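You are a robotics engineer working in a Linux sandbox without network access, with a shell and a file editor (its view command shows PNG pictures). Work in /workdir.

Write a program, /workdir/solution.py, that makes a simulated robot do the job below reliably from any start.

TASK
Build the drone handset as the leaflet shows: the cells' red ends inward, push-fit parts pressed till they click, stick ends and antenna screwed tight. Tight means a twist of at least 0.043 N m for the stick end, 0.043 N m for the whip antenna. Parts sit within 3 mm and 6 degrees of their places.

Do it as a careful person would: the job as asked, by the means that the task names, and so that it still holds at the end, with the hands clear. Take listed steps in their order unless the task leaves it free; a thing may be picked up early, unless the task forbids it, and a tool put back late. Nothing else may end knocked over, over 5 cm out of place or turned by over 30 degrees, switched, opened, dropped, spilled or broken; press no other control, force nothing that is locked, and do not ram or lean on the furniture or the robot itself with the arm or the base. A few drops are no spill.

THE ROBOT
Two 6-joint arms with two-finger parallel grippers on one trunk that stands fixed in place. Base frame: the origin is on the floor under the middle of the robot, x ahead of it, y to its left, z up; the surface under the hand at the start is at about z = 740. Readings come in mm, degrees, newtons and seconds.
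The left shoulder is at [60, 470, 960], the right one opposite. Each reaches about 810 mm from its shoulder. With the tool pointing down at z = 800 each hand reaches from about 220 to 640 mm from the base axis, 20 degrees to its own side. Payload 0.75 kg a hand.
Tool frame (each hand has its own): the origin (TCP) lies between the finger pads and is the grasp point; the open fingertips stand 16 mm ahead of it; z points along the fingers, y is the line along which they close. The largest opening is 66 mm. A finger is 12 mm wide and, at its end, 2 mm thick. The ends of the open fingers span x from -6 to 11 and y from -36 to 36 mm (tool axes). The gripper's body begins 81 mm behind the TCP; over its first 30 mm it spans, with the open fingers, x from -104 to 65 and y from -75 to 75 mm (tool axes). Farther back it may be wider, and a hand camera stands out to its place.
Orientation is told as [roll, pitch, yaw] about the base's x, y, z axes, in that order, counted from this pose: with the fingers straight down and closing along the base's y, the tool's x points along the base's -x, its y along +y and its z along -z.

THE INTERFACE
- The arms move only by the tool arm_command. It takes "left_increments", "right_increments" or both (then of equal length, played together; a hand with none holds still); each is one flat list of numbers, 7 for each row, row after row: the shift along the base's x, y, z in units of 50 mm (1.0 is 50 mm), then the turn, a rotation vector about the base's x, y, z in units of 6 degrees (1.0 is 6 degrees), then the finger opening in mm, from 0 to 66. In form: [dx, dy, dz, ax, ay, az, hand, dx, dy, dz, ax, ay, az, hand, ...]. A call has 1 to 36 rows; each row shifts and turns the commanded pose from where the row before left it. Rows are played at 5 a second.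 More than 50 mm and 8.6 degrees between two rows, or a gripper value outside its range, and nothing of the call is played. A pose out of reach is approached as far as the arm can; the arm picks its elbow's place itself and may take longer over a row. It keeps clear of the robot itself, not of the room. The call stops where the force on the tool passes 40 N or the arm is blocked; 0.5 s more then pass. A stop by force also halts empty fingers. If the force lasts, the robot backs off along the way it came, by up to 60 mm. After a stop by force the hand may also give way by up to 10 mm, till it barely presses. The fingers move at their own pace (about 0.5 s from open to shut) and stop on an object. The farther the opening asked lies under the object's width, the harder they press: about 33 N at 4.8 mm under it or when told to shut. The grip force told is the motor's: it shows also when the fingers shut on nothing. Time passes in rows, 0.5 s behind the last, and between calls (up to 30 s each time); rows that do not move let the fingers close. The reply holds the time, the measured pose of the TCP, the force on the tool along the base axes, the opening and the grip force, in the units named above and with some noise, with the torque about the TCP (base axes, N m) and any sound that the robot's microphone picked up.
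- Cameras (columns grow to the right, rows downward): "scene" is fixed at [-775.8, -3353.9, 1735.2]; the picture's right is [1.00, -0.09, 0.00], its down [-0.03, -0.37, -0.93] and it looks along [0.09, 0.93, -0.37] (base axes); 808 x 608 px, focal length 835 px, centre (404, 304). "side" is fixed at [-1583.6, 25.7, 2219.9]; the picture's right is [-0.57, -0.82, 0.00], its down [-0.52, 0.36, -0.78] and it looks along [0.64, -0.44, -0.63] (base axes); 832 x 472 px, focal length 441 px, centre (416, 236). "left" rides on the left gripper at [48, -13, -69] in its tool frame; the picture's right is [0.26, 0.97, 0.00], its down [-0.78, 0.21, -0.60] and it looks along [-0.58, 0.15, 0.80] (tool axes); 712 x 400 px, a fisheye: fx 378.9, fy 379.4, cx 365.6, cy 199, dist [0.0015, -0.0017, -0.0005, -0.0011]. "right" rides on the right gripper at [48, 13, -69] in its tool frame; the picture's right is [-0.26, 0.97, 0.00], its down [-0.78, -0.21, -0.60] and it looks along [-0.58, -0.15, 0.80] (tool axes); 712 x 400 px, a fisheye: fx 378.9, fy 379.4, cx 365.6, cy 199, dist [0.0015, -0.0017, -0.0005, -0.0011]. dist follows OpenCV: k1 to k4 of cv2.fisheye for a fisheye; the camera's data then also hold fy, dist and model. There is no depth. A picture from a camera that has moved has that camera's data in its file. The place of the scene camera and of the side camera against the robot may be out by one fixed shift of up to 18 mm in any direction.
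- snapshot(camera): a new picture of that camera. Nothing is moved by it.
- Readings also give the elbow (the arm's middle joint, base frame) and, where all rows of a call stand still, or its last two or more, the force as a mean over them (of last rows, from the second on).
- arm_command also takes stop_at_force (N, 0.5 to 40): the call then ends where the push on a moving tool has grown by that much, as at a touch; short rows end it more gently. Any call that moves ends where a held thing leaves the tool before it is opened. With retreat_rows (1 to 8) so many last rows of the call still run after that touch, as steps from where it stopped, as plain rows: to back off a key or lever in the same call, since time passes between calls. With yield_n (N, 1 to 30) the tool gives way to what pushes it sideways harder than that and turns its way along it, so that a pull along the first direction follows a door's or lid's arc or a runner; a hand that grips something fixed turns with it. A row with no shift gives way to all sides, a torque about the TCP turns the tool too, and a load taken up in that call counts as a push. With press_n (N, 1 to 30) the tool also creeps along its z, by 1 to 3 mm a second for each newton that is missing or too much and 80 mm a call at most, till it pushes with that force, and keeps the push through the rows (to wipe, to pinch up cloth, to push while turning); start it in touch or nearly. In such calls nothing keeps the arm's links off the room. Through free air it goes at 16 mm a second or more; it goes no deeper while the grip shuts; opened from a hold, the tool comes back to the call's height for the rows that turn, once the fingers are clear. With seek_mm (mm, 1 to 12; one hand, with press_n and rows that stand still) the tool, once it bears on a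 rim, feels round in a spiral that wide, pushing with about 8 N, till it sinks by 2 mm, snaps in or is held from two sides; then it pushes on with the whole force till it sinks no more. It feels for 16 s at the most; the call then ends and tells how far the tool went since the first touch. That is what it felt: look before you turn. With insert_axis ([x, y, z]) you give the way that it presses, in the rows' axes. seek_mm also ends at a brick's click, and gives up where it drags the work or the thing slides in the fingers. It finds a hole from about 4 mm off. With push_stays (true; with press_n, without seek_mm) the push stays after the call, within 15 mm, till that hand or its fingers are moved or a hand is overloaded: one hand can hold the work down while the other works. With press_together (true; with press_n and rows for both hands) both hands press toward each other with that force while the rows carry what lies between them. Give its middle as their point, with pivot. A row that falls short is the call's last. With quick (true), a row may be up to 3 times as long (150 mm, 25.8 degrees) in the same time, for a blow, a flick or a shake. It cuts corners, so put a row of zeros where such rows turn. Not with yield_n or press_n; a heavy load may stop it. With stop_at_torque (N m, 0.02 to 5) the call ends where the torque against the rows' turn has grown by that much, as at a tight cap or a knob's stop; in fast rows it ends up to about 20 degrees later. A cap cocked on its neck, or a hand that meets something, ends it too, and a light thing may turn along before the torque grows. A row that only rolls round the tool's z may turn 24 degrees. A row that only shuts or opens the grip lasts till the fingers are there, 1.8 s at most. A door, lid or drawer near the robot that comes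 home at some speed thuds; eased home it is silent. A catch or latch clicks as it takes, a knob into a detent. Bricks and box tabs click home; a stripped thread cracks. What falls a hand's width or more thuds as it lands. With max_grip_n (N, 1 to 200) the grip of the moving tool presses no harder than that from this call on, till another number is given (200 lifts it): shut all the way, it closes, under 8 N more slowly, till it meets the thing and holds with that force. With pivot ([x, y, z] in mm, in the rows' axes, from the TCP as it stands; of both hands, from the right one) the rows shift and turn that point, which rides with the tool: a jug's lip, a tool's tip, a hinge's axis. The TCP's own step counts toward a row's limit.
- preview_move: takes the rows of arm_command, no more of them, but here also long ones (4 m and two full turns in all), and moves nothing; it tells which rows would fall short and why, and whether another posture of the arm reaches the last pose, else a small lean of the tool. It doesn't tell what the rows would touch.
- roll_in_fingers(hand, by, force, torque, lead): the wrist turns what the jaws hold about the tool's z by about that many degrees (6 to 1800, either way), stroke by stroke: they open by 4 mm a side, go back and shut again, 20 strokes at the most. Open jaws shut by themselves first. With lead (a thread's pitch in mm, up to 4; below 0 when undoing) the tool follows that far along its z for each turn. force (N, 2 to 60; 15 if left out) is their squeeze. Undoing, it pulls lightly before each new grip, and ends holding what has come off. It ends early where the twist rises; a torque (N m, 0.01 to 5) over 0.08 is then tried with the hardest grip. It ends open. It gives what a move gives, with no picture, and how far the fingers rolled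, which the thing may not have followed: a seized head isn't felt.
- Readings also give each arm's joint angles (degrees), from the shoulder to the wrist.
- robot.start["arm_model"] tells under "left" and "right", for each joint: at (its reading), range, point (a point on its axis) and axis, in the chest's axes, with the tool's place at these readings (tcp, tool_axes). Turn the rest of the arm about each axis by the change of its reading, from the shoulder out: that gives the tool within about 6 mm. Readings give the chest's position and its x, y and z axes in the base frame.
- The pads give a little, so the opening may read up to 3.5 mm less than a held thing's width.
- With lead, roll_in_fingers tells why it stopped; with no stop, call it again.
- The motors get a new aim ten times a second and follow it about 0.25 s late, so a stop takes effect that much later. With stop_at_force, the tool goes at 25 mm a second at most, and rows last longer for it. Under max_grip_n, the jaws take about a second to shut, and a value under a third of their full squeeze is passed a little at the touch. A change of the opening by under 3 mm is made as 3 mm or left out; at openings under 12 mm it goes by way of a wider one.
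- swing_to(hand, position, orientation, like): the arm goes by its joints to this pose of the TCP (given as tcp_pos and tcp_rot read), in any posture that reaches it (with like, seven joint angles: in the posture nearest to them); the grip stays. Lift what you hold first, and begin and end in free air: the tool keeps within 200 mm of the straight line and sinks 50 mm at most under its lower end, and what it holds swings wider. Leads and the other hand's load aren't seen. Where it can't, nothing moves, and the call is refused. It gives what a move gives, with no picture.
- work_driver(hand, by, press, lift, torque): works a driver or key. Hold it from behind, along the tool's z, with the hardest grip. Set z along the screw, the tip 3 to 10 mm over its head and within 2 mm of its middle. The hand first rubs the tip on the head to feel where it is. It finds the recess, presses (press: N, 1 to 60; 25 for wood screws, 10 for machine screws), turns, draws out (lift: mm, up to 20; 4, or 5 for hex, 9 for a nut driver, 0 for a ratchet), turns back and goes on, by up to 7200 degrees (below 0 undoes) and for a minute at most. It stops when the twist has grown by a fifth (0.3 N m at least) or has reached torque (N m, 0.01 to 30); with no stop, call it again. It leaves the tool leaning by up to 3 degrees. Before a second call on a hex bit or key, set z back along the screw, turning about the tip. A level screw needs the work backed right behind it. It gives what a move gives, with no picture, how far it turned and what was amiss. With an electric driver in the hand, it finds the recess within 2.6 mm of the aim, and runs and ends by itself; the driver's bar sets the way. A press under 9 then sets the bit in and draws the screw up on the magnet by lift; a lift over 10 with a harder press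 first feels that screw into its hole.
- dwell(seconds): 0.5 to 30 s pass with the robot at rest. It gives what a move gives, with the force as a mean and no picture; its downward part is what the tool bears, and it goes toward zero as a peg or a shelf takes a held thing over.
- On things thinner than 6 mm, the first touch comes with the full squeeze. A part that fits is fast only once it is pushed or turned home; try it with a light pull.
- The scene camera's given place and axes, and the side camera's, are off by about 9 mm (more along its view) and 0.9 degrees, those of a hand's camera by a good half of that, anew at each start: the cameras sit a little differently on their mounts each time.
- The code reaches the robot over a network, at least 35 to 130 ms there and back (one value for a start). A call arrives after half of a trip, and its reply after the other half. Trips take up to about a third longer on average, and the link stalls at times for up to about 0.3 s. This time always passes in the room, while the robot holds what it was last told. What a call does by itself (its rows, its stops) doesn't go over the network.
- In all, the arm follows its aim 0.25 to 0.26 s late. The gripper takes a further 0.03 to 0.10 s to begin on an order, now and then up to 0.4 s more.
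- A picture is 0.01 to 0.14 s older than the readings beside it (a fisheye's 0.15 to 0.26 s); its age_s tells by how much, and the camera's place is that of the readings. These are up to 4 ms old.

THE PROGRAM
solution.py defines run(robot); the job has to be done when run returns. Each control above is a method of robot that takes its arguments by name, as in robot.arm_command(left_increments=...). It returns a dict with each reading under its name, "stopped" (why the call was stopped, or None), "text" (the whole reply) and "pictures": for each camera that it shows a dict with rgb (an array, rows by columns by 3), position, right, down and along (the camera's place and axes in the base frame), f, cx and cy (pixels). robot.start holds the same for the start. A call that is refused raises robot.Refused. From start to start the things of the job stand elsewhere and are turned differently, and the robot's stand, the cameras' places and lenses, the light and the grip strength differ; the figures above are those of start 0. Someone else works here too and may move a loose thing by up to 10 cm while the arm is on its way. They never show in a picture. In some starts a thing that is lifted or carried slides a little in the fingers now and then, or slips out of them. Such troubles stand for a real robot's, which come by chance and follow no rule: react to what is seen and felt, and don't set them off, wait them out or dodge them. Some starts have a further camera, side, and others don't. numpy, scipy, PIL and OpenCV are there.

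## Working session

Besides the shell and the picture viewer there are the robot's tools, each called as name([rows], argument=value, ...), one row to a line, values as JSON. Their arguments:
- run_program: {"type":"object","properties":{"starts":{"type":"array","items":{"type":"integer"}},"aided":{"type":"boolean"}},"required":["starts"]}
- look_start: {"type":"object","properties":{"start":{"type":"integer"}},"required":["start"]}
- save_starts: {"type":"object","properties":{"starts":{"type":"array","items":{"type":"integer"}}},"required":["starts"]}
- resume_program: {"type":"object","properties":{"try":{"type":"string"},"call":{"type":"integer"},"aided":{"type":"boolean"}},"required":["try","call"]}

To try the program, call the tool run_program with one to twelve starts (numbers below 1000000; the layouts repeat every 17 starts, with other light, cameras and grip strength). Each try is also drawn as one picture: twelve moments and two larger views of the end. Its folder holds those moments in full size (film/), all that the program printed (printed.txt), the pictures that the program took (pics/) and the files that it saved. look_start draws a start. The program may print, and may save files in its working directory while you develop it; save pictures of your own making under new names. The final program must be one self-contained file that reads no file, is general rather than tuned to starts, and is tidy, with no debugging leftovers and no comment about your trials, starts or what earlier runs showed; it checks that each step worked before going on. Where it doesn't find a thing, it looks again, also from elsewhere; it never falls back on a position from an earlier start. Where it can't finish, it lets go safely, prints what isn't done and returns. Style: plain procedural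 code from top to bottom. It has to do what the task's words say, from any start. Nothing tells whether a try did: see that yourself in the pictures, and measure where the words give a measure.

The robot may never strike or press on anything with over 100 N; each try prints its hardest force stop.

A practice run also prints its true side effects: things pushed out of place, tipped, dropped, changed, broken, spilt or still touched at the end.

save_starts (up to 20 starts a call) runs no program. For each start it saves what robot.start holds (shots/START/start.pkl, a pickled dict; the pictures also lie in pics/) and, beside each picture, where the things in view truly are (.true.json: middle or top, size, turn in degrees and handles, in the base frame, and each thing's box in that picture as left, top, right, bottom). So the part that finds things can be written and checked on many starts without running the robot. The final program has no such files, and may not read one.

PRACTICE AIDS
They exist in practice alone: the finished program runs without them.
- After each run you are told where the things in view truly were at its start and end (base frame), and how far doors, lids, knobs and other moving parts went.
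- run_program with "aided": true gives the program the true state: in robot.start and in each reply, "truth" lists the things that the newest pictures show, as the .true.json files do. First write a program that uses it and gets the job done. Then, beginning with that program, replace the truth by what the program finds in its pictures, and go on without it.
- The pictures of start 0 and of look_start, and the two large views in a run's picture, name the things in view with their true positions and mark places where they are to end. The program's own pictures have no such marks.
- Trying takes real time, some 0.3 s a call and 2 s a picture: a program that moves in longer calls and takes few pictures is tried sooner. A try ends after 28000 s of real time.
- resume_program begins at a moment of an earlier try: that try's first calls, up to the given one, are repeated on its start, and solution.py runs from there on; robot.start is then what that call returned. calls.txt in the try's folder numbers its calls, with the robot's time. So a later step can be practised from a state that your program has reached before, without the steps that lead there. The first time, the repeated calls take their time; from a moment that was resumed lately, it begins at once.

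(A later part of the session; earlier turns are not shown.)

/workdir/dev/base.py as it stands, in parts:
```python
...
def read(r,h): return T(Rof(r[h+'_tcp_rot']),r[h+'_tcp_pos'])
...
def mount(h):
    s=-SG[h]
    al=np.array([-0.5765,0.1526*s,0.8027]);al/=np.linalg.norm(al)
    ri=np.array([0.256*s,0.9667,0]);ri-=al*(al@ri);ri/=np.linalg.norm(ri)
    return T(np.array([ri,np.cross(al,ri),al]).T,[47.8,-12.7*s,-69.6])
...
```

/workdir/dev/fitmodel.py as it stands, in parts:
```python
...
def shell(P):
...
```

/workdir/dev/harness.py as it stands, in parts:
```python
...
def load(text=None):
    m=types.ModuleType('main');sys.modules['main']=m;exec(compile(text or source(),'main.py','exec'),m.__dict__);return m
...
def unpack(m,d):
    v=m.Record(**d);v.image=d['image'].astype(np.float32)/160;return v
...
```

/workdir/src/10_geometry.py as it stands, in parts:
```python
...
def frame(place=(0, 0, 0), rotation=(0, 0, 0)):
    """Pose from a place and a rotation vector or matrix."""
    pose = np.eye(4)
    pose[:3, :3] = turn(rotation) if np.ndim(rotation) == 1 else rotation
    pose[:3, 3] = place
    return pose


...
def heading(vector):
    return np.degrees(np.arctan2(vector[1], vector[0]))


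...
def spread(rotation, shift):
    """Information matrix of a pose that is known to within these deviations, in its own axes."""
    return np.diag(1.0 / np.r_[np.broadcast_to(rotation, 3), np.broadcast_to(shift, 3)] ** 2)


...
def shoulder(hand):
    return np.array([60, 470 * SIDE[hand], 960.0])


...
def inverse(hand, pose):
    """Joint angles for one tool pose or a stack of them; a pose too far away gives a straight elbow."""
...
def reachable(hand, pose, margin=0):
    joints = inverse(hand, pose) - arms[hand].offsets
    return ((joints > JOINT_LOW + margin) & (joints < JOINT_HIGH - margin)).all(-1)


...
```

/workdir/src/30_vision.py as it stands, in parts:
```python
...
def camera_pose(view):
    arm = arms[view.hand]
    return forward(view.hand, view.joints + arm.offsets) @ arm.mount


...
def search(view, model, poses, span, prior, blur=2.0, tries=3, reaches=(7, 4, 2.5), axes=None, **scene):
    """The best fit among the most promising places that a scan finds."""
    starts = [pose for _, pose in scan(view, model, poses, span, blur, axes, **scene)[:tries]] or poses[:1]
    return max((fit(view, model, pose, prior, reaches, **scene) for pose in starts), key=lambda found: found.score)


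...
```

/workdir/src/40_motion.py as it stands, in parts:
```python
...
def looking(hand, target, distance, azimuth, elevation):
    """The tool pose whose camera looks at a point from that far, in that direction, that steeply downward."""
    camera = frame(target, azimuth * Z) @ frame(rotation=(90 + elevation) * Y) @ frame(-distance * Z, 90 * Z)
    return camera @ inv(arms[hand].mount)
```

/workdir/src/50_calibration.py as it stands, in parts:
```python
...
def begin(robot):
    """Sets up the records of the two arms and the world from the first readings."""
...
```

```bash
cd /workdir; cat src/20_models.py src/30_vision.py
```

```text
# ---------------------------------------------------------------- solid models

TABLE = (0.62, 0.57, 0.46)
BLACK, CHARCOAL, GREY, WHITE = (0.12, 0.11, 0.1), (0.3, 0.32, 0.35), (0.38, 0.39, 0.42), (0.85, 0.84, 0.8)
STEEL, GOLD, YELLOW, RED = (0.55, 0.54, 0.51), (0.72, 0.58, 0.22), (0.8, 0.58, 0.05), (0.65, 0.08, 0.06)
GREEN, BLUE, SKY, HOLE = (0.08, 0.45, 0.22), (0.08, 0.28, 0.58), (0.2, 0.5, 0.65), (0.25, 0.22, 0.15)
FLOOR = 6.5


def loft(low, top, colour, round_=False, edges=True):
    """Convex solid between two polygons, as its face planes and its edges with the faces that meet there."""
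    low, top = np.array(low, float), np.array(top, float)
    count = len(low)
    k, following = np.arange(count), np.roll(np.arange(count), -1)
    middle = (low.mean(0) + top.mean(0)) / 2
    caps = [np.cross(ring - middle, ring[following] - middle).sum(0) for ring in (low, top)]
    normals = unit(np.vstack([np.cross(low[following] - top, top[following] - low)] + caps))
    anchors = np.vstack([low, low[0], top[0]])
    normals *= np.sign(((anchors - middle) * normals).sum(1))[:, None]
    return Record(normals=normals, levels=(normals * anchors).sum(1), middle=middle, colour=colour, edges=edges,
                  radius=norm(np.vstack([low, top]) - middle, axis=1).max(),
                  starts=np.vstack([low, top, low]), ends=np.vstack([low[following], top[following], top]),
                  faces=np.c_[np.r_[k, k, k], np.r_[0 * k + count, 0 * k + count + 1, (k - 1) % count]],
                  smooth=np.r_[np.zeros(2 * count, bool), np.full(count, round_)])


def prism(polygon, z0, z1, colour, **kind):
    return loft([(*p, z0) for p in polygon], [(*p, z1) for p in polygon], colour, **kind)


def box(x, y, width, depth, z0, z1, colour, **kind):
    corners = np.array([[-1, -1], [1, -1], [1, 1], [-1, 1]]) * [width / 2, depth / 2] + [x, y]
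    return prism(corners, z0, z1, colour, **kind)


def circle(degrees):
    return np.c_[np.cos(np.radians(degrees)), np.sin(np.radians(degrees))]


def rod(x, y, radius, z0, z1, colour, top_radius=None, edges=True):
    count = 12 if radius < 4 else 24 if radius < 10 else 40
    ring = circle(np.arange(count) * 360 / count) * (1.5 - np.cos(np.pi / count) / 2)
    return loft([(*p, z0) for p in ring * radius + [x, y]], [(*p, z1) for p in ring * (top_radius or radius) + [x, y]],
                colour, True, edges)


def curved_wall(x, y, inner, outer, z0, z1, colour, degrees):
    ring = circle(degrees)
    return [prism(np.array([a * inner, a * outer, b * outer, b * inner]) + [x, y], z0, z1, colour, round_=True)
            for a, b in zip(ring, ring[1:])]


def quadrants(x, y):
    return [(x, y), (-x, y), (-x, -y), (x, -y)]


def plate(width, depth, radius, z0, z1, colour):
    corners = [corner + radius * circle(90 * k + np.arange(0, 91, 30))
               for k, corner in enumerate(quadrants(width / 2 - radius, depth / 2 - radius))]
    return prism(np.vstack(corners), z0, z1, colour, round_=True)


def brackets(x, y, half_width, half_depth, wall, leg, z0, z1, colour):
    solids = []
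    for a, b in quadrants(1, 1):
        solids += [box(x + a * (half_width + wall / 2), y + b * (half_depth + wall - leg / 2), wall, leg, z0, z1, colour),
                   box(x + a * (half_width + wall - leg / 2), y + b * (half_depth + wall / 2), leg, wall, z0, z1, colour)]
    return solids


def moved(solids, pose):
    result = []
    for solid in solids:
        copy = Record(**vars(solid))
        copy.starts, copy.ends, copy.middle = (apply(pose, p) for p in (solid.starts, solid.ends, solid.middle))
        copy.normals = solid.normals @ pose[:3, :3].T
        copy.levels = solid.levels + copy.normals @ pose[:3, 3]
        result.append(copy)
    return result


def make_model(solids, step=1.5):
    """Solids together with evenly spaced points on their edges."""
    drawn = [solid for solid in solids if solid.edges]
    starts, ends, smooth = (np.concatenate([getattr(s, key) for s in drawn]) for key in ("starts", "ends", "smooth"))
    normals = np.concatenate([solid.normals[solid.faces] for solid in drawn])
    lengths = norm(ends - starts, axis=1)
    counts = np.maximum(1, np.round(lengths / step)).astype(int)
    edge = np.repeat(np.arange(len(counts)), counts)
    share = (np.arange(len(edge)) - np.repeat(np.cumsum(counts) - counts, counts) + 0.5) / counts[edge]
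    return Record(solids=solids, points=starts[edge] + (ends - starts)[edge] * share[:, None], smooth=smooth[edge],
                  tangents=unit(ends - starts)[edge], normals=normals[edge], lengths=(lengths / counts)[edge])


def finger_solids(gap):
    """The two wedge-shaped fingers, in the tool frame."""
    solids = []
    for side in (-1, 1):
        for z0, z1, edges in ((15, -38, True), (-38, -72, False)):
            back = np.array([15 - z0, 15 - z1, 15 - z1, 15 - z0])
            x = np.array([-1.1, -1.1, 9.1, 9.1]) + back * [-0.355, -0.355, 0.195, 0.195]
            inner = gap / 2 + 0.1 * back
            solids.append(loft(np.c_[x, side * inner, 15 - back],
                               np.c_[x, side * (inner + 1.25 + 0.36 * back), 15 - back], BLACK, edges=edges))
        hub = rod(22, 54, 9.5, side * (gap / 2 + 6), side * (gap / 2 + 24), BLACK, edges=False)
        solids += moved([hub, box(12, 70, 34, 24, side * (gap / 2 + 6), side * (gap / 2 + 30), BLACK, edges=False)],
                        frame(rotation=-90 * X))
    return solids


def back_shell_solids():
    """The back shell: origin on the table under its middle, x along its long side, y toward the antenna."""
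    solids = [box(0, 0, 180, 136, 0, FLOOR, (0.33, 0.34, 0.37), edges=False)]
    for k, corner in enumerate(quadrants(84.5, 62.7)):
        solids += curved_wall(*corner, 4.9, 7, 4.5, 18.1, GREY, 90 * k + np.arange(0, 91, 30))
    for s in (-1, 1):
        solids += [box(0, s * 68.65, 169, 2.1, 4.5, 18.1, GREY), box(s * 90.45, 0, 2.1, 125.4, 4.5, 18.1, GREY),
                   rod(s * 24, 54, 5.4, FLOOR, 30.5, GREEN), rod(s * 24, 54, 2.85, 30.5, 45.1, STEEL),
                   box(s * 18.6, -48, 2.2, 13.7, FLOOR, 25.4, RED), box(s * 87.4, -48, 2, 13.7, FLOOR, 25.4, BLACK),
                   rod(s * 17, 39, 1.25, FLOOR, 14.1, STEEL)]
        solids += brackets(s * 55, 3, 23.6, 23.6, 2.2, 11, FLOOR, 13.4, GREY)
        solids += [box(s * x, -48, 5.7, 19.1, FLOOR, 11.6, BLACK) for x in (34, 72)]
        for t in (-1, 1):
            solids += [box(s * 36, t * 65.3, 11.8, 2.3, FLOOR, 23.3, GREY),
                       box(s * 87.3, t * 30, 2.3, 5.8, FLOOR, 23.3, GREY)]
            solids += [box(s * x, -48 + t * 10.85, 5.7, 2.6, FLOOR, 20.7, BLACK) for x in (34, 72)]
            for x in (49, 74):
                solids += [box(s * x + t * 8.5, 52, 1.8, 18.8, FLOOR, 15.2, BLACK),
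                           box(s * x, 52 + t * 8.5, 18.8, 1.8, FLOOR, 15.2, BLACK)]
    solids += [rod(0, 57, 4.2, FLOOR, 38.8, GOLD), rod(0, 57, 3, 38.8, 45.6, GOLD), rod(0, -28, 1.25, FLOOR, 14.1, STEEL)]
    return solids + curved_wall(0, -50, 13.8, 16.2, FLOOR, 10.5, GREY, np.arange(0, 361, 22.5))


def front_shell_solids():
    holes = [(0, 57, 4.85)] + [(s * x, y, radius) for s in (-1, 1)
                               for x, y, radius in ((55, 3, 21), (74, 52, 4.25), (49, 52, 4.25), (24, 54, 3.65))]
    return ([plate(184, 140, 8.3, 0, 20, WHITE), box(0, 24, 14.4, 24, 20, 31.6, BLACK),
             box(0, -10, 40.1, 28.2, 20, 20.05, HOLE)] + [rod(*hole, 20, 20.05, HOLE) for hole in holes])


def board_solids():
    return ([plate(43.9, 75.9, 2.2, 6.9, 8.1, GREEN), box(0, 1, 41, 56, 0, 6.9, BLACK),
             rod(0, -34, 1.75, 8.1, 8.15, BLACK)] + [box(0, y, 20.2, 4.4, 8.1, 8.3, GOLD) for y in (-16, 18.8)]
            + brackets(0, 18.8, 14.6, 12.6, 1.5, 6.4, 8.1, 11.4, BLACK)
            + brackets(0, -16, 19.55, 13.55, 1.5, 6.4, 8.1, 11.4, BLACK))


SOLIDS = {
    "back shell": back_shell_solids(),
    "front shell": front_shell_solids(),
    "main board": board_solids(),
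    "display": [box(0, 0, 38, 26.1, 0, 21.2, WHITE), box(0, 0, 35.5, 23.6, 21.2, 21.3, BLACK),
                box(0, 0, 32.2, 19.3, 21.2, 21.4, SKY)],
    "radio module": [box(0, 0, 28, 24, 0, 10, STEEL)] + [rod(*p, 1, 10, 13.6, GOLD) for p in quadrants(8.1, 8.1)],
    "fan": [box(0, 0, 22.9, 22.9, 0, 8, (0.16, 0.16, 0.16)), rod(0, 0, 4.1, 8, 8.1, CHARCOAL)],
    "cell": moved([rod(0, 0, 8.8, -32.4, 20.5, (0.15, 0.6, 0.28)), rod(0, 0, 8.8, 20.5, 32.3, RED)],
                  frame((0, 0, 9), 90 * Y)),
    "speaker": [rod(0, 0, 13, 0, 10.9, STEEL), rod(0, 0, 11.4, 10.9, 11, BLACK)],
    "switch": [box(0, 0, 13.7, 13.7, 0, 22.6, YELLOW), box(0, 0, 14, 14, 22.6, 25.3, STEEL),
               rod(0, 0, 3.1, 25.3, 32.3, STEEL), rod(0, 0, 1.2, 32.3, 47.5, STEEL, 1.8)],
    "gimbal": [box(0, 0, 45.8, 45.8, 0, 24, BLACK), rod(0, 0, 20.5, 24, 29.7, BLACK, edges=False),
               rod(0, 0, 20.6, 29.5, 29.8, STEEL), rod(0, 0, 18.6, 29.8, 29.9, BLACK),
               rod(0, 0, 16, 29.9, 35, BLACK, 6, edges=False), rod(0, 0, 3.6, 35, 37, STEEL),
               rod(0, 0, 2.2, 37, 46.5, STEEL)],
    "knob": [rod(0, 0, 8.5, 0, 14.6, BLUE)],
    "stick end": [rod(0, 0, 6.4, 0, 19.9, RED)],
    "antenna": [rod(0, 0, 6.4, 0, 11, GOLD), rod(0, 0, 5, 11, 69, BLACK, 4), rod(0, 0, 4, 69, 72, BLACK, 2.5)],
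}
MODELS = {kind: make_model(solids, 2.5 if "shell" in kind else 1.2) for kind, solids in SOLIDS.items()}


# ---------------------------------------------------------------- pictures

WIDTH, HEIGHT = 712, 400


def project(points):
    """Pixels of points given in a hand camera's frame."""
    radius = np.hypot(points[..., 0], points[..., 1]) + 1e-9
    theta = np.arctan2(radius, points[..., 2])
    stretch = theta * np.polyval(world.lens.bend, theta * theta) / radius
    return points[..., :2] * stretch[..., None] * world.lens.focal + world.lens.centre


def rays(pixels):
    """Unit directions of pixels in a hand camera's frame."""
    plane = (pixels - world.lens.centre) / world.lens.focal
    theta = radius = norm(plane, axis=-1) + 1e-9
    for _ in range(3):
        theta = radius / np.polyval(world.lens.bend, theta * theta)
    return np.concatenate([plane * (np.sin(theta) / radius)[..., None], np.cos(theta)[..., None]], -1)


def sample(image, pixels):
    """Values of an image at a two-dimensional array of pixels."""
    return cv2.remap(image, pixels.astype(np.float32), None, cv2.INTER_CUBIC, borderMode=cv2.BORDER_REPLICATE)


def silhouette(solids, in_camera, grow=0):
    """Mask of the pixels that these solids cover."""
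    mask = np.zeros((HEIGHT, WIDTH), np.uint8)
    for solid in solids:
        points = np.concatenate([solid.starts + (solid.ends - solid.starts) * share for share in (0, 0.25, 0.5, 0.75)])
        pixels = project(apply(in_camera, points)).round().astype(np.int32)
        cv2.fillConvexPoly(mask, cv2.convexHull(pixels), 1)
    return cv2.dilate(mask, np.ones((2 * grow + 1, 2 * grow + 1))) > 0


def camera_pose(view):
    arm = arms[view.hand]
    return forward(view.hand, view.joints + arm.offsets) @ arm.mount


def take_view(hand):
    """A picture from a hand camera, with its colours scaled so that the table always looks the same."""
    arm = arms[hand]
    rgb = world.robot.snapshot(camera=hand)["pictures"][hand]["rgb"]
    view = Record(hand=hand, joints=read_joints(hand), gap=finger_gap(hand))
    view.free = ~silhouette(finger_solids(view.gap), inv(arm.mount), 5)
    image = cv2.GaussianBlur(np.asarray(rgb, np.float32) / 255, (0, 0), 0.6)
    colours = image[::4, ::4][view.free[::4, ::4]] + 0.01
    tints = np.log(colours[:, [0, 2]] / colours[:, [1]])
    bright = colours[:, 1] > 0.6 * np.percentile(colours[:, 1], 75)
    if arm.table_colour is None:
        arm.table_colour = np.median(colours[bright], axis=0)
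    alike = bright & (norm(tints - np.log(arm.table_colour[[0, 2]] / arm.table_colour[1]), axis=1) < 0.09)
    table = np.median(colours[alike], axis=0) if alike.mean() > 0.15 else arm.table_colour
    view.image = image * (TABLE / table).astype(np.float32)
    return view


# ---------------------------------------------------------------- fitting models to pictures

def cast(solids, origin, directions):
    """For each ray: the distance to the first solid hit, its index (-1 for none) and the normal there."""
    distance = np.full(len(directions), np.inf)
    which, normal = np.full(len(directions), -1), np.zeros((len(directions), 3))
    for k, solid in enumerate(solids):
        toward = solid.middle - origin
        outside = toward @ toward - solid.radius ** 2
        near = np.nonzero(directions @ toward > np.sqrt(outside))[0] if outside > 0 else np.arange(len(directions))
        if not len(near):
            continue
        slope = directions[near] @ solid.normals.T
        depth = (solid.levels - solid.normals @ origin) / np.where(np.abs(slope) < 1e-9, 1e-9, slope)
        entering = np.where(slope < -1e-9, depth, -np.inf)
        entry, leave = entering.max(1), np.where(slope < -1e-9, np.inf, depth).min(1)
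        hit = (entry < leave) & (entry > 0) & (entry < distance[near] + 1e-6)
        distance[near[hit]], which[near[hit]] = entry[hit], k
        normal[near[hit]] = solid.normals[entering.argmax(1)[hit]]
    return distance, which, normal


def outline(view, model, in_camera, others=(), hidden=None):
    """The edge points of a model that should show in a view, with their directions and expected colour steps.

    Other solids, given in the model's frame, hide edges and lend their colours; edges inside `hidden` are left out.
    """
    origin = inv(in_camera)[:3, 3]
    facing = np.einsum("nij,nj->ni", model.normals, origin - model.points) > 0
    index = np.nonzero(np.where(model.smooth, facing[:, 0] != facing[:, 1], facing.any(1)))[0]
    points = apply(in_camera, model.points[index])
    pixels = project(points)
    keep = (points[:, 2] > 5) & ((pixels > 4) & (pixels < [WIDTH - 5, HEIGHT - 5])).all(1)
    keep[keep] = ~(~view.free if hidden is None else hidden)[tuple(pixels[keep].round().astype(int).T[::-1])]
    index, points, pixels = index[keep], points[keep], pixels[keep]
    along = (project(points + 0.01 * model.tangents[index] @ in_camera[:3, :3].T) - pixels) / 0.01
    across = unit(along[:, ::-1] * [-1, 1])
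    solids = list(model.solids) + list(others)
    probes = np.vstack([pixels + step * across for step in (-0.05, 0.05, -1.2, 1.2)])
    distance, which, normal = cast(solids, origin, rays(probes) @ in_camera[:3, :3])
    light = 0.5 + 0.5 * np.clip(normal @ (camera_pose(view) @ in_camera)[2, :3], -0.3, 1)
    colour = np.array([s.colour for s in solids] + [TABLE])[which] * np.where(which < 0, 1, light)[:, None]
    colour, excess = colour.reshape(4, -1, 3), distance.reshape(4, -1)[:2] - norm(points, axis=1)
    steps = colour[3] - colour[2]
    keep = ((np.abs(excess) < 1).any(0) & (excess.min(0) > -1)
            & (np.abs(colour[1] - colour[0]).max(1) > 0.04) & (np.abs(steps).max(1) > 0.04))
    shiny = np.array([s.colour == STEEL for s in solids] + [False])[which].reshape(4, -1)[2:].any(0)
    contrast = norm(steps, axis=1)
    weights = np.minimum(norm(along, axis=1) * model.lengths[index], 8) / 4 * np.minimum(1, 0.3 + contrast / 0.3)
    return Record(points=model.points[index][keep], across=across[keep], weights=weights[keep], contrast=contrast[keep],
                  steps=unit(steps)[keep], either_way=(shiny & (contrast < 0.3))[keep])


def edge_candidates(view, edges, in_camera, reach):
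    """Up to four likely positions of each edge point along its normal, and their strengths."""
    pixels = project(apply(in_camera, edges.points))
    along = edges.across[:, ::-1] * [1, -1]
    ticks = np.arange(-reach - 1.5, reach + 1.6, 0.5)
    line = pixels[:, None] + ticks[:, None] * edges.across[:, None]
    profile = sum(sample(view.image, line + k * along[:, None]) for k in (-1.3, 0, 1.3)) / 3
    slope = (profile[:, 4:] - profile[:, :-4]) / 2
    size = norm(slope, axis=2)
    matching = np.maximum((slope * edges.steps[:, None]).sum(2), 0) ** 2 / (size + 1e-6)
    response = np.where(edges.either_way[:, None], size, matching)
    before, here, after = response[:, :-2], response[:, 1:-1], response[:, 2:]
    peaks = np.where((here > before) & (here >= after), here, 0)
    best = np.argsort(-peaks, axis=1)[:, :4]
    before, here, after, peaks = (np.take_along_axis(v, best, 1) for v in (before, here, after, peaks))
    offsets = ticks[3:-3][best] + 0.25 * (before - after) / np.minimum(before - 2 * here + after, -1e-9)
    strengths = peaks ** 2 / (peaks ** 2 + (0.012 + 0.03 * edges.contrast[:, None]) ** 2)
    return (pixels * edges.across).sum(1)[:, None] + np.where(peaks > 0, offsets, 0), strengths


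def fit(view, model, in_camera, prior, reaches=(8, 4, 2.5), expected=None, **scene):
    """Moves a model, held to its expected pose by the prior, till its edges lie on those of the picture."""
    expected = in_camera if expected is None else expected
    result = Record(in_camera=in_camera, score=0, length=0, information=np.zeros((6, 6)))
    for reach in reaches:
        edges = outline(view, model, in_camera, **scene)
        if len(edges.points) < 8:
            return Record(in_camera=in_camera, score=0, length=0, information=np.zeros((6, 6)))
        positions, strengths = edge_candidates(view, edges, in_camera, reach)
        for blur in np.geomspace(max(reach / 2, 0.9), 0.9, 8 if reach > 5 else 4):
            points = apply(in_camera, edges.points)
            here, *nudged = ((project(points + d) * edges.across).sum(1) for d in [0, *0.01 * in_camera[:3, :3].T])
            slopes = (np.array(nudged) - here).T / 0.01
            slopes = np.c_[np.radians(np.cross(edges.points, slopes)), slopes]
            misses = positions - here[:, None]
            votes = strengths * np.exp(-misses ** 2 / (2 * blur ** 2))
            trust = edges.weights / (votes.sum(1) + 0.25) / (0.5 + blur) ** 2 / 2
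            information = (slopes.T * trust * votes.sum(1)) @ slopes
            pull = slopes.T @ (trust * (votes * misses).sum(1)) - prior @ untwist(inv(expected) @ in_camera)
            in_camera = in_camera @ twist(np.linalg.solve(information + prior, pull))
        result = Record(in_camera=in_camera, score=np.average(votes.max(1), weights=edges.weights),
                        length=edges.weights.sum(), information=information)
    return result


def scan(view, model, poses, span, blur, axes=None, **scene):
    """Slides a model, at each of these poses in the camera, over the table; gives (match, pose), best first."""
    smooth = cv2.GaussianBlur(view.image, (0, 0), blur)
    gradient = np.stack([cv2.Sobel(smooth, -1, 1, 0), cv2.Sobel(smooth, -1, 0, 1)]) / 8
    gradient /= np.sqrt((gradient ** 2).sum((0, 3), keepdims=True) + (0.025 / blur) ** 2)
    axes = camera_pose(view)[:2, :3] if axes is None else axes
    found = []
    for pose in poses:
        edges = outline(view, model, pose, **scene)
        if len(edges.points) < 8:
            continue
        some = slice(None, None, max(1, len(edges.points) // 200))
        points = apply(pose, edges.points[some])
        step = blur * norm(points.mean(0)) / world.lens.focal[0]
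        ticks = np.arange(-np.ceil(span / step), np.ceil(span / step) + 1) * step
        shifts = np.array(list(itertools.product(ticks, ticks))) @ axes
        pixels = project(points[:, None] + shifts).astype(np.float32)
        slope = sum(cv2.remap(gradient[k], pixels, None, cv2.INTER_LINEAR) * edges.across[some, k, None, None]
                    for k in (0, 1))
        response = np.einsum("nkc,nc->nk", slope, edges.steps[some])
        response = np.where(response > 0, 1, -0.3) * response ** 2
        response = np.where(edges.either_way[some, None], 0.6 * (slope ** 2).sum(2), response)
        match = np.average(response, axis=0, weights=edges.weights[some]).astype(np.float32)
        peaks = np.nonzero(match >= cv2.dilate(match.reshape(len(ticks), -1), np.ones((3, 3))).ravel())[0]
        found += [(match[k], shifted(pose, shifts[k])) for k in peaks[np.argsort(-match[peaks])[:2]]]
    return sorted(found, key=lambda entry: -entry[0])


def search(view, model, poses, span, prior, blur=2.0, tries=3, reaches=(7, 4, 2.5), axes=None, **scene):
    """The best fit among the most promising places that a scan finds."""
    starts = [pose for _, pose in scan(view, model, poses, span, blur, axes, **scene)[:tries]] or poses[:1]
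    return max((fit(view, model, pose, prior, reaches, **scene) for pose in starts), key=lambda found: found.score)


def fuse(pose, prior, sightings, doubt):
    """Joins sightings (pose, information) into one pose; `doubt` is the information of each camera's own pose."""
    total, pull = prior.copy(), np.zeros(6)
    for seen, information in sightings:
        information = information @ inv(information + doubt) @ doubt
        total += information
        pull += information @ untwist(inv(pose) @ seen)
    return pose @ twist(np.linalg.solve(total, pull))
```

```bash
cd /workdir; cat src/40_motion.py src/50_calibration.py src/60_survey.py; cat dev/harness.py; cat solution.py
```

```text
# ---------------------------------------------------------------- moving

OPEN = 66.0
CLEAR_HEIGHT = 140


def send(hand, rows, **options):
    increments = [float(value) for row in rows for value in row]
    world.reading = world.robot.arm_command(**{hand + "_increments": increments}, **options)
    return world.reading


def slacken(hand):
    """Brings the remembered command back into the band that friction allows around the measured joints."""
    joints = read_joints(hand)
    rest = joints - sag(joints)
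    arms[hand].aim = np.clip(arms[hand].aim, rest - 1.2 * FRICTION, rest + 1.2 * FRICTION)


def drive(hand, aims, speed=35.0, pause=1, free=True, **options):
    """Takes the joint command through these aims, the tool on straight lines; tells whether it got there."""
    arm = arms[hand]
    rows = []
    for aim in aims:
        shift = forward(hand, aim)[:3, 3] - forward(hand, arm.aim)[:3, 3]
        change = np.abs(aim - arm.aim)
        count = int(max(norm(shift) / speed, change.max() / 6) + 1)
        while True:
            poses = [forward(hand, joints) for joints in np.linspace(arm.aim, aim, count + 1)]
            turns = [untwist(b @ inv(a))[:3] for a, b in zip(poses, poses[1:])]
            if norm(turns, axis=1).max() < 8:
                break
            count += 1
        rows += [[*shift / count / 50, *step / 6, arm.gap] for step in turns]
        arm.aim = aim
    rows += [[0] * 6 + [arm.gap]] * pause
    stopped = None
    for first in range(0, len(rows), 36):
        stopped = send(hand, rows[first:first + 36], **options)["stopped"]
        if stopped:
            break
    if free or stopped:
        slacken(hand)
    return not stopped


def aim_for(hand, pose, coming_from):
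    """The joint command that brings the tool to rest at a pose, given the joint angles that it comes from."""
    joints = inverse(hand, pose) - arms[hand].offsets
    return joints - sag(joints) + FRICTION * np.clip((joints - coming_from) / 0.3, -1, 1)


def move(hand, *poses, gap=None, **options):
    """Moves the tool through these poses on straight lines."""
    arm = arms[hand]
    if gap is not None:
        arm.gap = float(np.clip(gap, 0, OPEN))
    origins = [read_joints(hand)] + [inverse(hand, pose) - arm.offsets for pose in poses]
    return drive(hand, [aim_for(hand, pose, origin) for pose, origin in zip(poses, origins)], **options)


def nudge(hand, pose, tip=15):
    """A small move to a pose; what friction would keep the big joints from doing, the wrist does for them."""
    arm = arms[hand]
    joints = read_joints(hand)
    lead = np.clip(arm.aim - joints + sag(joints), -FRICTION, FRICTION)
    step = inverse(hand, pose) - arm.offsets - joints
    hold = (np.abs(step) < [0.25, 0.2, 0.3, 0, 0, 0]) & ((step * lead < 0.5 * np.abs(step) * FRICTION) | [1, 0, 1, 0, 0, 0]).astype(bool)
    step[hold] = 0

    def miss(change):
        six = untwist(inv(pose @ frame(tip * Z)) @ forward(hand, joints + arm.offsets + change) @ frame(tip * Z))
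        return six[2:5]

    slopes = np.array([miss(step + 0.01 * np.eye(6)[k]) - miss(step) for k in (3, 4, 5)]).T / 0.01
    step[3:] -= np.linalg.solve(slopes, miss(step))
    step[np.abs(step) < [0, 0, 0, 0.015, 0.015, 0.12]] = 0
    return drive(hand, [arm.aim + step + np.abs(np.sign(step)) * (FRICTION * np.sign(step) - lead)], speed=10)


def settle(hand, pose, within=0.4, tip=15):
    """Nudges the tool till its tip is at its place, sideways; gives the distance left."""
    for attempt in range(6):
        miss = untwist(inv(pose @ frame(tip * Z)) @ tool_pose(hand) @ frame(tip * Z))
        if attempt == 5 or (norm(miss[3:5]) < within and abs(miss[5]) < 1.5 and abs(miss[2]) < 2 * within):
            return norm(miss[3:5])
        nudge(hand, pose, tip)


def raised(hand, pose):
    """A pose above this one that is clear of everything on the table, drawn back if it would be out of reach."""
    above = shifted(pose, max(0, world.table + CLEAR_HEIGHT - pose[2, 3]) * Z)
    inward = unit((shoulder(hand) - pose[:3, 3]) * [1, 1, 0])
    for back in range(0, 100, 5):
        if reachable(hand, shifted(above, back * inward)):
            return shifted(above, back * inward)
    return above


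def parking(hand):
    return frame((290, 450 * SIDE[hand], world.table + 250), TOOL_DOWN)


def travel(hand, pose, gap=None, speed=35.0):
    """Goes to a pose by way of the clear height, after the other arm has got out of the way."""
    for other in HANDS:
        if other != hand and norm(tool_pose(other)[:3, 3] - parking(other)[:3, 3]) > 60:
            move(other, raised(other, tool_pose(other)), parking(other), pause=0)
    if not move(hand, raised(hand, tool_pose(hand)), raised(hand, pose), pose, gap=gap, speed=speed):
        raise Trouble("the arm was stopped on its way")


def looking(hand, target, distance, azimuth, elevation):
    """The tool pose whose camera looks at a point from that far, in that direction, that steeply downward."""
    camera = frame(target, azimuth * Z) @ frame(rotation=(90 + elevation) * Y) @ frame(-distance * Z, 90 * Z)
    return camera @ inv(arms[hand].mount)


# ---------------------------------------------------------------- calibration

def begin(robot):
    """Sets up the records of the two arms and the world from the first readings."""
    picture = robot.start["pictures"]["left"]
    world.robot, world.reading, world.table = robot, robot.start, 740.0
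    world.lens = Record(focal=np.array([picture["f"], picture["fy"]]), centre=np.array([picture["cx"], picture["cy"]]),
                        bend=np.r_[np.asarray(picture["dist"])[::-1], 1])
    for hand in HANDS:
        picture, joints = robot.start["pictures"][hand], read_joints(hand)
        camera = frame(picture["position"], np.array([picture[key] for key in ("right", "down", "along")]).T)
        camera = twist(untwist(camera))
        arms[hand] = Record(offsets=np.zeros(6), mount=inv(forward(hand, joints)) @ camera, table_colour=None,
                            aim=joints - sag(joints), gap=OPEN)


def find_mount(hand):
    """Finds where the camera sits on the gripper, from the outlines of the fingers at two openings."""
    arm = arms[hand]
    nominal, nothing, sightings = inv(arm.mount), np.zeros((HEIGHT, WIDTH), bool), []
    prior = spread(0.5, 6)
    for gap in (OPEN, 24):
        move(hand, gap=gap, pause=4)
        view = take_view(hand)
        model = make_model(finger_solids(view.gap))
        starts = [inv(arm.mount)] if sightings else [shifted(nominal, depth * Z) for depth in range(-12, 13, 3)]
        found = search(view, model, starts, 2 if sightings else 12, prior, 3, 5, (10, 6, 4, 2.5), np.eye(3)[:2],
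                       hidden=nothing)
        if found.score < 0.5:
            raise Trouble("the fingers were not recognised in the picture")
        sightings.append((found.in_camera, found.information))
        arm.mount = inv(fuse(nominal, prior, sightings, spread(0.05, 0.05)))
    arm.finger_mount = arm.mount
    arm.gap = OPEN


def adjust(sightings):
    """Finds the joint offsets, camera mounts, table height and shell pose that explain the sightings best."""
    shell, mounts = world.shell, {hand: arms[hand].finger_mount for hand in HANDS}
    scale = np.r_[np.tile([1.5, 0.8, 0.8, 3, 1.5, 3, 0.15, 0.15, 0.15, 0.25, 0.25, 0.4], 2), 20, 50, 50, 3]

    def unpack(values):
        values = values * scale
        for hand, own in zip(HANDS, values[:24].reshape(2, 12)):
            arms[hand].offsets, arms[hand].mount = own[:6], twist(own[6:]) @ mounts[hand]
        world.table = 740 + values[27]
        world.shell = frame((*shell[:2, 3] + values[25:27], world.table), turn(values[24] * Z) @ shell[:3, :3])

    def misses(values):
        unpack(values)
        return np.concatenate([values] + [untwist(inv(camera_pose(view) @ found.in_camera) @ world.shell) @ weight
                                          for view, found, weight in sightings])

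    unpack(least_squares(misses, np.zeros(28), loss="soft_l1", f_scale=2, max_nfev=12).x)


def sight_shell(view, span, turns):
    """Looks for the bare back shell near where it is expected; gives a sighting for `adjust`, or None."""
    model, camera = MODELS["back shell"], camera_pose(view)
    poses = [inv(camera) @ world.shell @ frame(rotation=degrees * Z) for degrees in turns]
    found = search(view, model, poses, span, spread(4, 15), 3 if span > 10 else 2, 4 if span > 10 else 1, (12, 7, 4))
    found = fit(view, model, found.in_camera, spread(10, 30), (3, 2.5))
    if found.score < 0.42 or found.length < 150:
        return None
    return view, found, np.linalg.cholesky(inv(inv(found.information) + inv(spread(0.12, 0.4))))


def calibrate(hand, sightings):
    """Looks at the back shell in many postures, and adjusts the calibration after each."""
    count = 0
    for distance, swing, elevation, roll in ((300, 0, 55, 0), (260, -35, 50, 15), (230, 40, 45, -15), (210, 0, 30, 0),
                                             (200, 0, 80, 0), (220, -80, 55, -15), (220, 80, 55, 15), (230, 130, 65, 0),
                                             (230, -130, 65, 0), (300, 20, 35, 25), (300, -20, 70, -25)):
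        target = world.shell[:3, 3] + 10 * Z
        pose = looking(hand, target, distance, heading(target - shoulder(hand)) + swing, elevation)
        pose = pose @ frame(arms[hand].mount[:3, 3], roll * arms[hand].mount[:3, 2]) @ frame(-arms[hand].mount[:3, 3])
        if not reachable(hand, pose, 3) or pose[2, 3] < world.table + (150 if count < 2 else 105):
            continue
        move(hand, pose) if count else travel(hand, pose)
        sighting = sight_shell(take_view(hand), 40 if count < 3 else 10, (-4, 0, 4) if count < 3 else (0,))
        if sighting:
            count += 1
            sightings.append(sighting)
            adjust(sightings)
    if count < 4:
        raise Trouble("the back shell was not seen well enough to calibrate the %s arm" % hand)


# ---------------------------------------------------------------- survey

def on_plane(view, pixels, height):
    """Where the rays of these pixels meet the level plane that high above the table."""
    camera = camera_pose(view)
    directions = rays(np.asarray(pixels, float)) @ camera[:3, :3].T
    drop = np.minimum(directions[..., 2:], -0.05)
    return camera[:3, 3] + directions * (world.table + height - camera[2, 3]) / drop


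def look_round(hand, shift=0):
    """Pictures of this arm's half of the table."""
    views = []
    columns = (90, 240, 390, 540) if hand == "left" else (-330, -200, -70)
    for x, distance, elevation, ys in ((370, 290, 72, columns), (600, 310, 56, columns[::-1])):
        for y in ys:
            target = np.array([x + shift, y + shift, world.table])
            pose = looking(hand, target, distance, 0.6 * heading(target - shoulder(hand)) + shift, elevation)
            if reachable(hand, pose):
                move(hand, pose, gap=OPEN) if views else travel(hand, pose, OPEN)
                views.append(take_view(hand))
    return views


def find_shell(views):
    """Finds the back shell as a large grey patch that its model fits; gives a sighting of it, or None."""
    patches = []
    for view in views:
        red, green, blue = cv2.split(cv2.GaussianBlur(view.image, (0, 0), 2))
        grey = view.free & (blue > 0.9 * red) & (blue < 1.5 * red) & (green < 1.3 * red) & (green > 0.1) & (green < 0.55)
        grey = cv2.morphologyEx(grey.astype(np.uint8), cv2.MORPH_CLOSE, np.ones((15, 15)))
        for contour in cv2.findContours(grey, cv2.RETR_EXTERNAL, cv2.CHAIN_APPROX_SIMPLE)[0]:
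            centre, sides, slant = cv2.minAreaRect(on_plane(view, contour[:, 0], 15)[:, :2].astype(np.float32))
            patches.append((norm(np.sort(sides) - [140, 184]), centre, slant, view))
    for _, centre, slant, view in sorted(patches, key=lambda patch: patch[0])[:6]:
        world.shell = frame((*centre, world.table), slant * Z)
        sighting = sight_shell(view, 20, [quarter + fine for quarter in range(0, 360, 90) for fine in (-4, 0, 4)])
        if sighting:
            seen = camera_pose(view) @ sighting[1].in_camera
            world.shell = frame((*seen[:2, 3], world.table), heading(seen[:, 0]) * Z)
            return sighting
    return None


import os;os.environ["OMP_NUM_THREADS"]="1";os.environ["OPENBLAS_NUM_THREADS"]="1"
import sys,glob,pickle,time,types,traceback,re
import numpy as np,cv2
cv2.setNumThreads(1)
np.set_printoptions(precision=2,suppress=True,linewidth=200)
def source(): return ''.join(open(f).read() for f in sorted(glob.glob('/workdir/src/*.py')))
def load(text=None):
    m=types.ModuleType('main');sys.modules['main']=m;exec(compile(text or source(),'main.py','exec'),m.__dict__);return m
class Spy:
    def __init__(s,robot,n=0):
        s.robot=robot;s.start=robot.start;s.Refused=robot.Refused;s.n=n;s.f=open('trace.txt','w',buffering=1);s.truth={};s.t0=time.time();s.note(robot.start);s.last=robot.start
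    def note(s,r):
        if r.get('truth'): s.truth=r['truth']
    def say(s,*a): print(f'[{s.n}]',*a,file=s.f)
    def __getattr__(s,name):
        def call(**kw):
            r=getattr(s.robot,name)(**kw);s.n+=1;s.note(r)
            if name=='snapshot': s.rgb=r['pictures'][kw['camera']]['rgb'];return r
            s.last=r;h=kw.get('hand') or ('left' if 'left_increments' in kw else 'right')
            extra=[l for l in r['text'].split('\n') if not re.match(r'(time|left_|right_|chest|left joints|right joints)',l)]
            rows=len(kw.get(h+'_increments',[]))//7
            s.say(' ',name[:4],h[0],rows,{k:v for k,v in kw.items() if 'incr' not in k and k!='hand'} or '',r[h+'_tcp_pos'],r[h+'_tcp_rot'],'F',r.get(h+'_mean force',r[h+'_ft_force']),'g',r[h+'_finger_gap'],r[h+'_grip_force'],'t',r['time'],r['stopped'] or '',' / '.join(extra))
            return r
        return call
def overlay(m,view,model,pose,name,label='',crop=True,im=None,**scene):
    e=m.outline(view,model,pose,**scene);s=2
    if im is None: im=cv2.resize((255*np.clip(view.image[...,::-1],0,1)**.8).astype(np.uint8),None,fx=s,fy=s,interpolation=cv2.INTER_CUBIC)
    if len(e.points):
        u=(m.project(m.apply(pose,e.points))+.5)*s-.5
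        for p,n in zip(u,e.across):
            t=np.array([n[1],-n[0]])*.7;cv2.line(im,tuple(((p-t)*16).astype(int)),tuple(((p+t)*16).astype(int)),(255,0,255),1,cv2.LINE_AA,4)
    if name is None: return im
    im=im[::-1,::-1].copy();cv2.putText(im,label,(5,20),0,.7,(0,255,255),2);cv2.imwrite(name,im,[1,88])
def pack(v):
    d=dict(vars(v));d.pop('cache',None);d['image']=(np.clip(v.image,0,1.59)*160).round().astype(np.uint8);return d
def unpack(m,d):
    v=m.Record(**d);v.image=d['image'].astype(np.float32)/160;return v
def instrument(m,spy,keep=True):
    os.makedirs('views',exist_ok=True);take=m.take_view
    def take_view(hand):
        v=take(hand);v.n=spy.n
        if keep: pickle.dump(dict(view=pack(v),arms=m.arms,table=m.world.table,shell=getattr(m.world,'shell',None),truth=spy.truth),open(f'views/{spy.n:04d}.pkl','wb'))
        return v
    m.take_view=take_view
def checkpoint(m,spy,name):
    w={k:v for k,v in vars(m.world).items() if k not in('robot','reading')}
    pickle.dump(dict(n=spy.n,world=w,arms=m.arms),open(f'cp_{name}.pkl','wb'));spy.say('CHECKPOINT',name)
def restore(m,robot,path):
    d=pickle.load(open(path,'rb'));spy=Spy(robot,d['n']);vars(m.world).update(d['world']);m.arms.update(d['arms']);m.world.robot=spy;m.world.reading=robot.start;return spy
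import sys;sys.path.insert(0,'/workdir/dev')
from harness import *
def run(robot):
    m=load();spy=Spy(robot);instrument(m,spy);t=time.process_time()
    m.begin(spy);views=[]
    for h in m.HANDS:
        m.find_mount(h);print(h,'mount',m.arms[h].mount[:3,3])
    for h in ('right','left'): views+=m.look_round(h)
    s=[m.find_shell(views)];print('shell',m.world.shell[:2,3],s[0] and s[0][1].score)
    m.adjust(s)
    for h in ('left','right'): m.calibrate(h,s)
    print(len(s),[round(float(x[1].score),2) for x in s])
    R=np.array([m.untwist(m.inv(m.camera_pose(v)@f.in_camera)@m.world.shell) for v,f,w in s])
    print('rms',np.sqrt((R**2).mean(0)),'table',m.world.table,m.world.shell[:2,3],m.heading(m.world.shell[:,0]))
    for h in m.HANDS: print(m.arms[h].offsets,m.untwist(m.arms[h].mount@m.inv(m.arms[h].finger_mount)))
    print('cpu',time.process_time()-t)
    pickle.dump([pack(v) for v in views],open('survey.pkl','wb'));checkpoint(m,spy,'cal')
```

```bash
cd /workdir; tail -12 runs/008_start3/trace.txt | cut -c1-220; cat runs/008_start3/printed.txt | tail -20; ls runs/008_start3/views
```

```text
[20]   arm_ r 5  [475.9, -348.1, 918.8] [0.3, 2.2, 23.3] F [10.6, 3.6, -0.8] g 66.0 0.1 t 24.7  
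[22]   arm_ r 9  [289.8, -449.0, 990.3] [0.1, -0.2, 0.3] F [5.6, 1.7, 2.6] g 66.0 0.1 t 27.1  
[23]   arm_ l 13  [310.1, 126.2, 936.8] [-5.1, 18.0, -46.1] F [-8.9, 9.7, -1.6] g 66.0 0.0 t 30.3  
[25]   arm_ l 6  [309.4, 265.6, 935.6] [-4.9, 18.0, -37.7] F [8.1, -6.8, -0.6] g 66.0 0.1 t 32.2  
[27]   arm_ l 5  [302.6, 401.4, 934.5] [-4.8, 18.2, -24.7] F [7.7, -3.8, 0.4] g 66.0 0.1 t 34.0  
[29]   arm_ l 6  [297.1, 530.5, 935.2] [-5.1, 18.4, -8.4] F [-5.7, -2.4, -0.4] g 66.0 0.1 t 35.9  
[31]   arm_ l 6  [467.8, 529.3, 923.0] [-0.8, 3.3, -10.4] F [-9.3, 0.3, -0.3] g 66.0 0.1 t 37.9  
[33]   arm_ l 5  [470.0, 400.6, 925.2] [-1.1, 2.6, -20.3] F [-9.5, 2.1, -1.8] g 66.0 0.1 t 39.5  
[35]   arm_ l 5  [472.2, 270.4, 924.3] [-1.0, 2.8, -28.4] F [-11.3, 5.8, -2.0] g 66.0 0.0 t 41.3  
[37]   arm_ l 6  [477.8, 136.2, 926.9] [-1.1, 2.4, -35.6] F [-14.7, 11.7, -2.4] g 66.0 0.0 t 43.2  
[39]   arm_ l 9  [378.3, 158.4, 922.7] [1.5, 2.7, -60.5] F [8.3, -8.9, 0.3] g 66.0 0.0 t 48.0  
[41]   arm_ l 9  [428.2, 141.2, 950.8] [-10.1, 17.1, -55.4] F [-15.6, 12.6, -5.0] g 66.0 0.1 t 53.0  
left mount [ 45.06 -11.81 -69.54]
right mount [ 50.96  12.04 -76.71]
shell [468.33  75.99] 0.499998621220998
Traceback (most recent call last):
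  File "solution.py", line 11, in run
    for h in ('left','right'): m.calibrate(h,s)
                               ~~~~~~~~~~~^^^^^
  File "main.py", line 716, in calibrate
main.Trouble: the back shell was not seen well enough to calibrate the left arm
0002.pkl
0004.pkl
0006.pkl
0008.pkl
0011.pkl
0013.pkl
0015.pkl
0017.pkl
0019.pkl
0021.pkl
0024.pkl
0026.pkl
0028.pkl
0030.pkl
0032.pkl
0034.pkl
0036.pkl
0038.pkl
0040.pkl
0042.pkl
```

View /workdir/v/a.jpg

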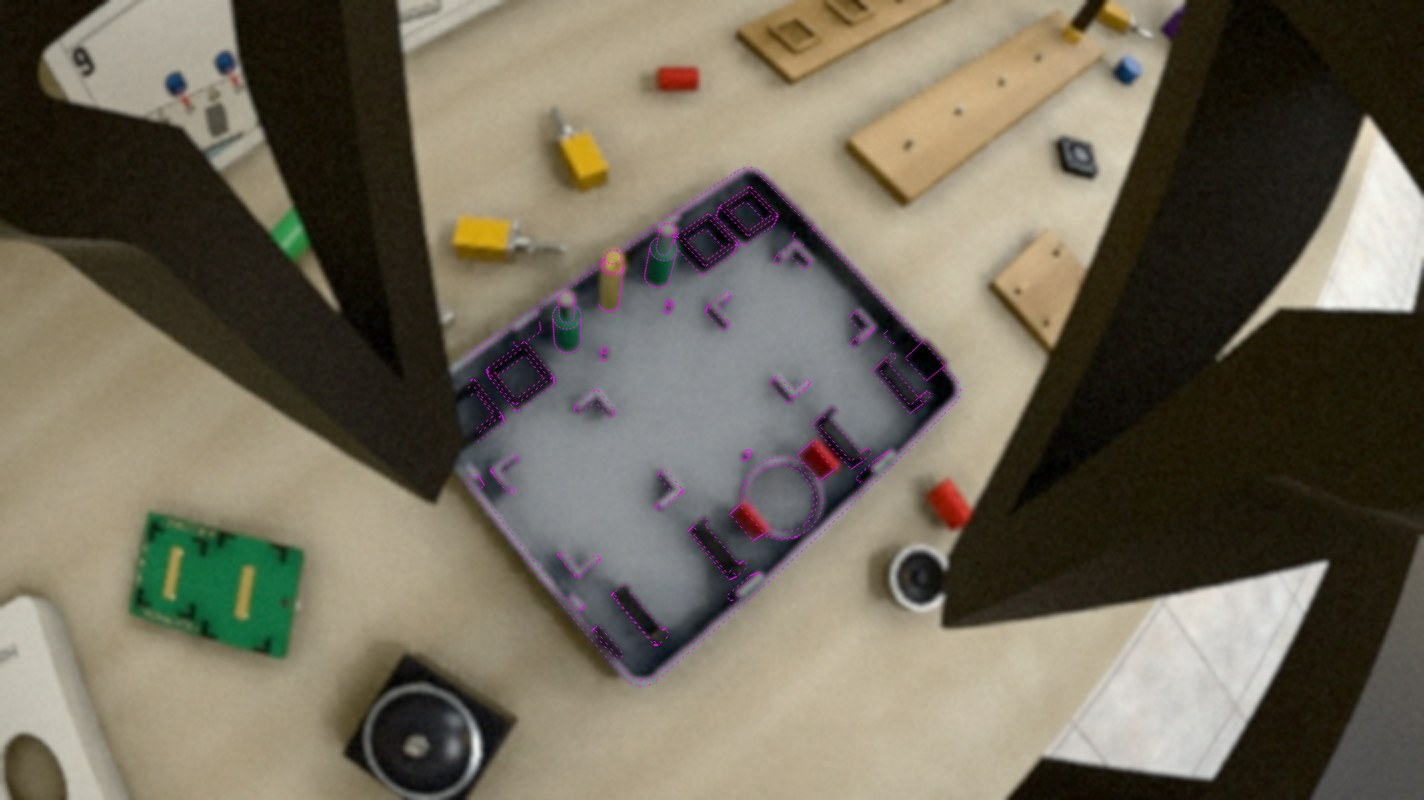

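```bash
cd /workdir; cat > /tmp/t.py <<'E'
import sys;sys.path.insert(0,'/workdir/dev')
from harness import *
m=load()
st=pickle.load(open('shots/3/start.pkl','rb'))
class R: start=st
m.begin(R)
for run in ('008_start3','008_start7'):
  for f in sorted(glob.glob(f'runs/{run}/views/*.pkl'))[-2:]:
    d=pickle.load(open(f,'rb'));m.arms.update(d['arms']);m.world.table=d['table'];m.world.shell=d['shell'];v=unpack(m,d['view'])
    model, camera = m.MODELS["back shell"], m.camera_pose(v)
    poses=[m.inv(camera)@m.world.shell@m.frame(rotation=a*m.Z) for a in (-4,0,4)]
    fd=m.search(v,model,poses,40,m.spread(4,15),3,4,(12,7,4));f2=m.fit(v,model,fd.in_camera,m.spread(10,30),(3,2.5))
    print(f,fd.score,f2.score,f2.length)
  hand='left';world=m.world
  for distance, swing, elevation, roll in ((300, 0, 55, 0), (260, -35, 50, 15), (230, 40, 45, -15), (210, 0, 30, 0),(200, 0, 80, 0), (220, -80, 55, -15), (220, 80, 55, 15), (230, 130, 65, 0),(230, -130, 65, 0), (300, 20, 35, 25), (300, -20, 70, -25)):
        target = world.shell[:3, 3] + 10 * m.Z
        pose = m.looking(hand, target, distance, m.heading(target - m.shoulder(hand)) + swing, elevation)
        pose = pose @ m.frame(m.arms[hand].mount[:3, 3], roll * m.arms[hand].mount[:3, 2]) @ m.frame(-m.arms[hand].mount[:3, 3])
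        print(m.reachable(hand,pose,3),round(pose[2,3]-740),m.inverse(hand,pose).round())
E
python /tmp/t.py
```

```text
runs/008_start3/views/0040.pkl 0.607464400278978 0.6079172777251378 1111.572705657762
runs/008_start3/views/0042.pkl 0.5183850903310003 0.528975962899052 1022.436795988772
True 185 [-46.  21.  88.  -0.  74.  15.]
True 143 [-39.  24.  92.   5.  56.  66.]
True 111 [-54.  27.  93.   1.  46. -45.]
True 70 [-46.  23. 114.  -0.  20.  15.]
False 125 [-46.  71.  11.  -0. 124.  15.]
True 120 [-38.  60.  30.   1.  99.  91.]
True 120 [-54.  60.  30.  -1.  99. -61.]
True 142 [ -47.   57.   32.   -9.   83. -117.]
True 142 [-44.  57.  31.   9.  83. 146.]
True 131 [-66.  15. 112.  32.  51. -28.]
True 213 [-40.  47.  39.  -8. 113.  17.]
runs/008_start7/views/0040.pkl 0.5700387640510054 0.5703315842304092 1122.2570657369008
runs/008_start7/views/0042.pkl 0.5061241116889653 0.5216162919968029 950.8613720789288
True 172 [-45.  21.  90.  -0.  71.  15.]
True 131 [-39.  24.  94.   5.  53.  65.]
True 99 [-53.  27.  96.   1.  44. -45.]
True 61 [-45.  24. 114.  -1.  18.  16.]
False 109 [-45.  73.  11.  -0. 123.  15.]
True 107 [-38.  56.  41.   0.  92.  90.]
True 107 [-53.  55.  43.  -0.  91. -61.]
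True 127 [ -47.   51.   47.   -9.   75. -115.]
True 127 [-44.  52.  45.   9.  76. 144.]
True 122 [-65.  16. 113.  33.  49. -29.]
True 198 [-39.  44.  48.  -8. 107.  17.]
```

```bash
cd /workdir; python - <<'E'
p='src/50_calibration.py';s=open(p).read()
old=s[s.index("    for distance, swing, elevation, roll in ((300"):s.index("        target = world.shell[:3, 3] + 10 * Z")]
new='''    for distance, swing, elevation, roll in ((300, 0, 55, 0), (280, -35, 50, 15), (260, 40, 45, -15), (290, 0, 30, 0),
                                             (210, 0, 72, 0), (230, -80, 55, -15), (230, 80, 55, 15), (220, 130, 65, 0),
                                             (220, -130, 65, 0), (300, 20, 35, 25), (300, -20, 70, -25),
                                             (300, -15, 35, -25)):
'''
s=s.replace(old,new).replace("world.table + (150 if count < 2 else 105)","world.table + 105")
open(p,'w').write(s)
E
echo ok
```

```text
ok
```

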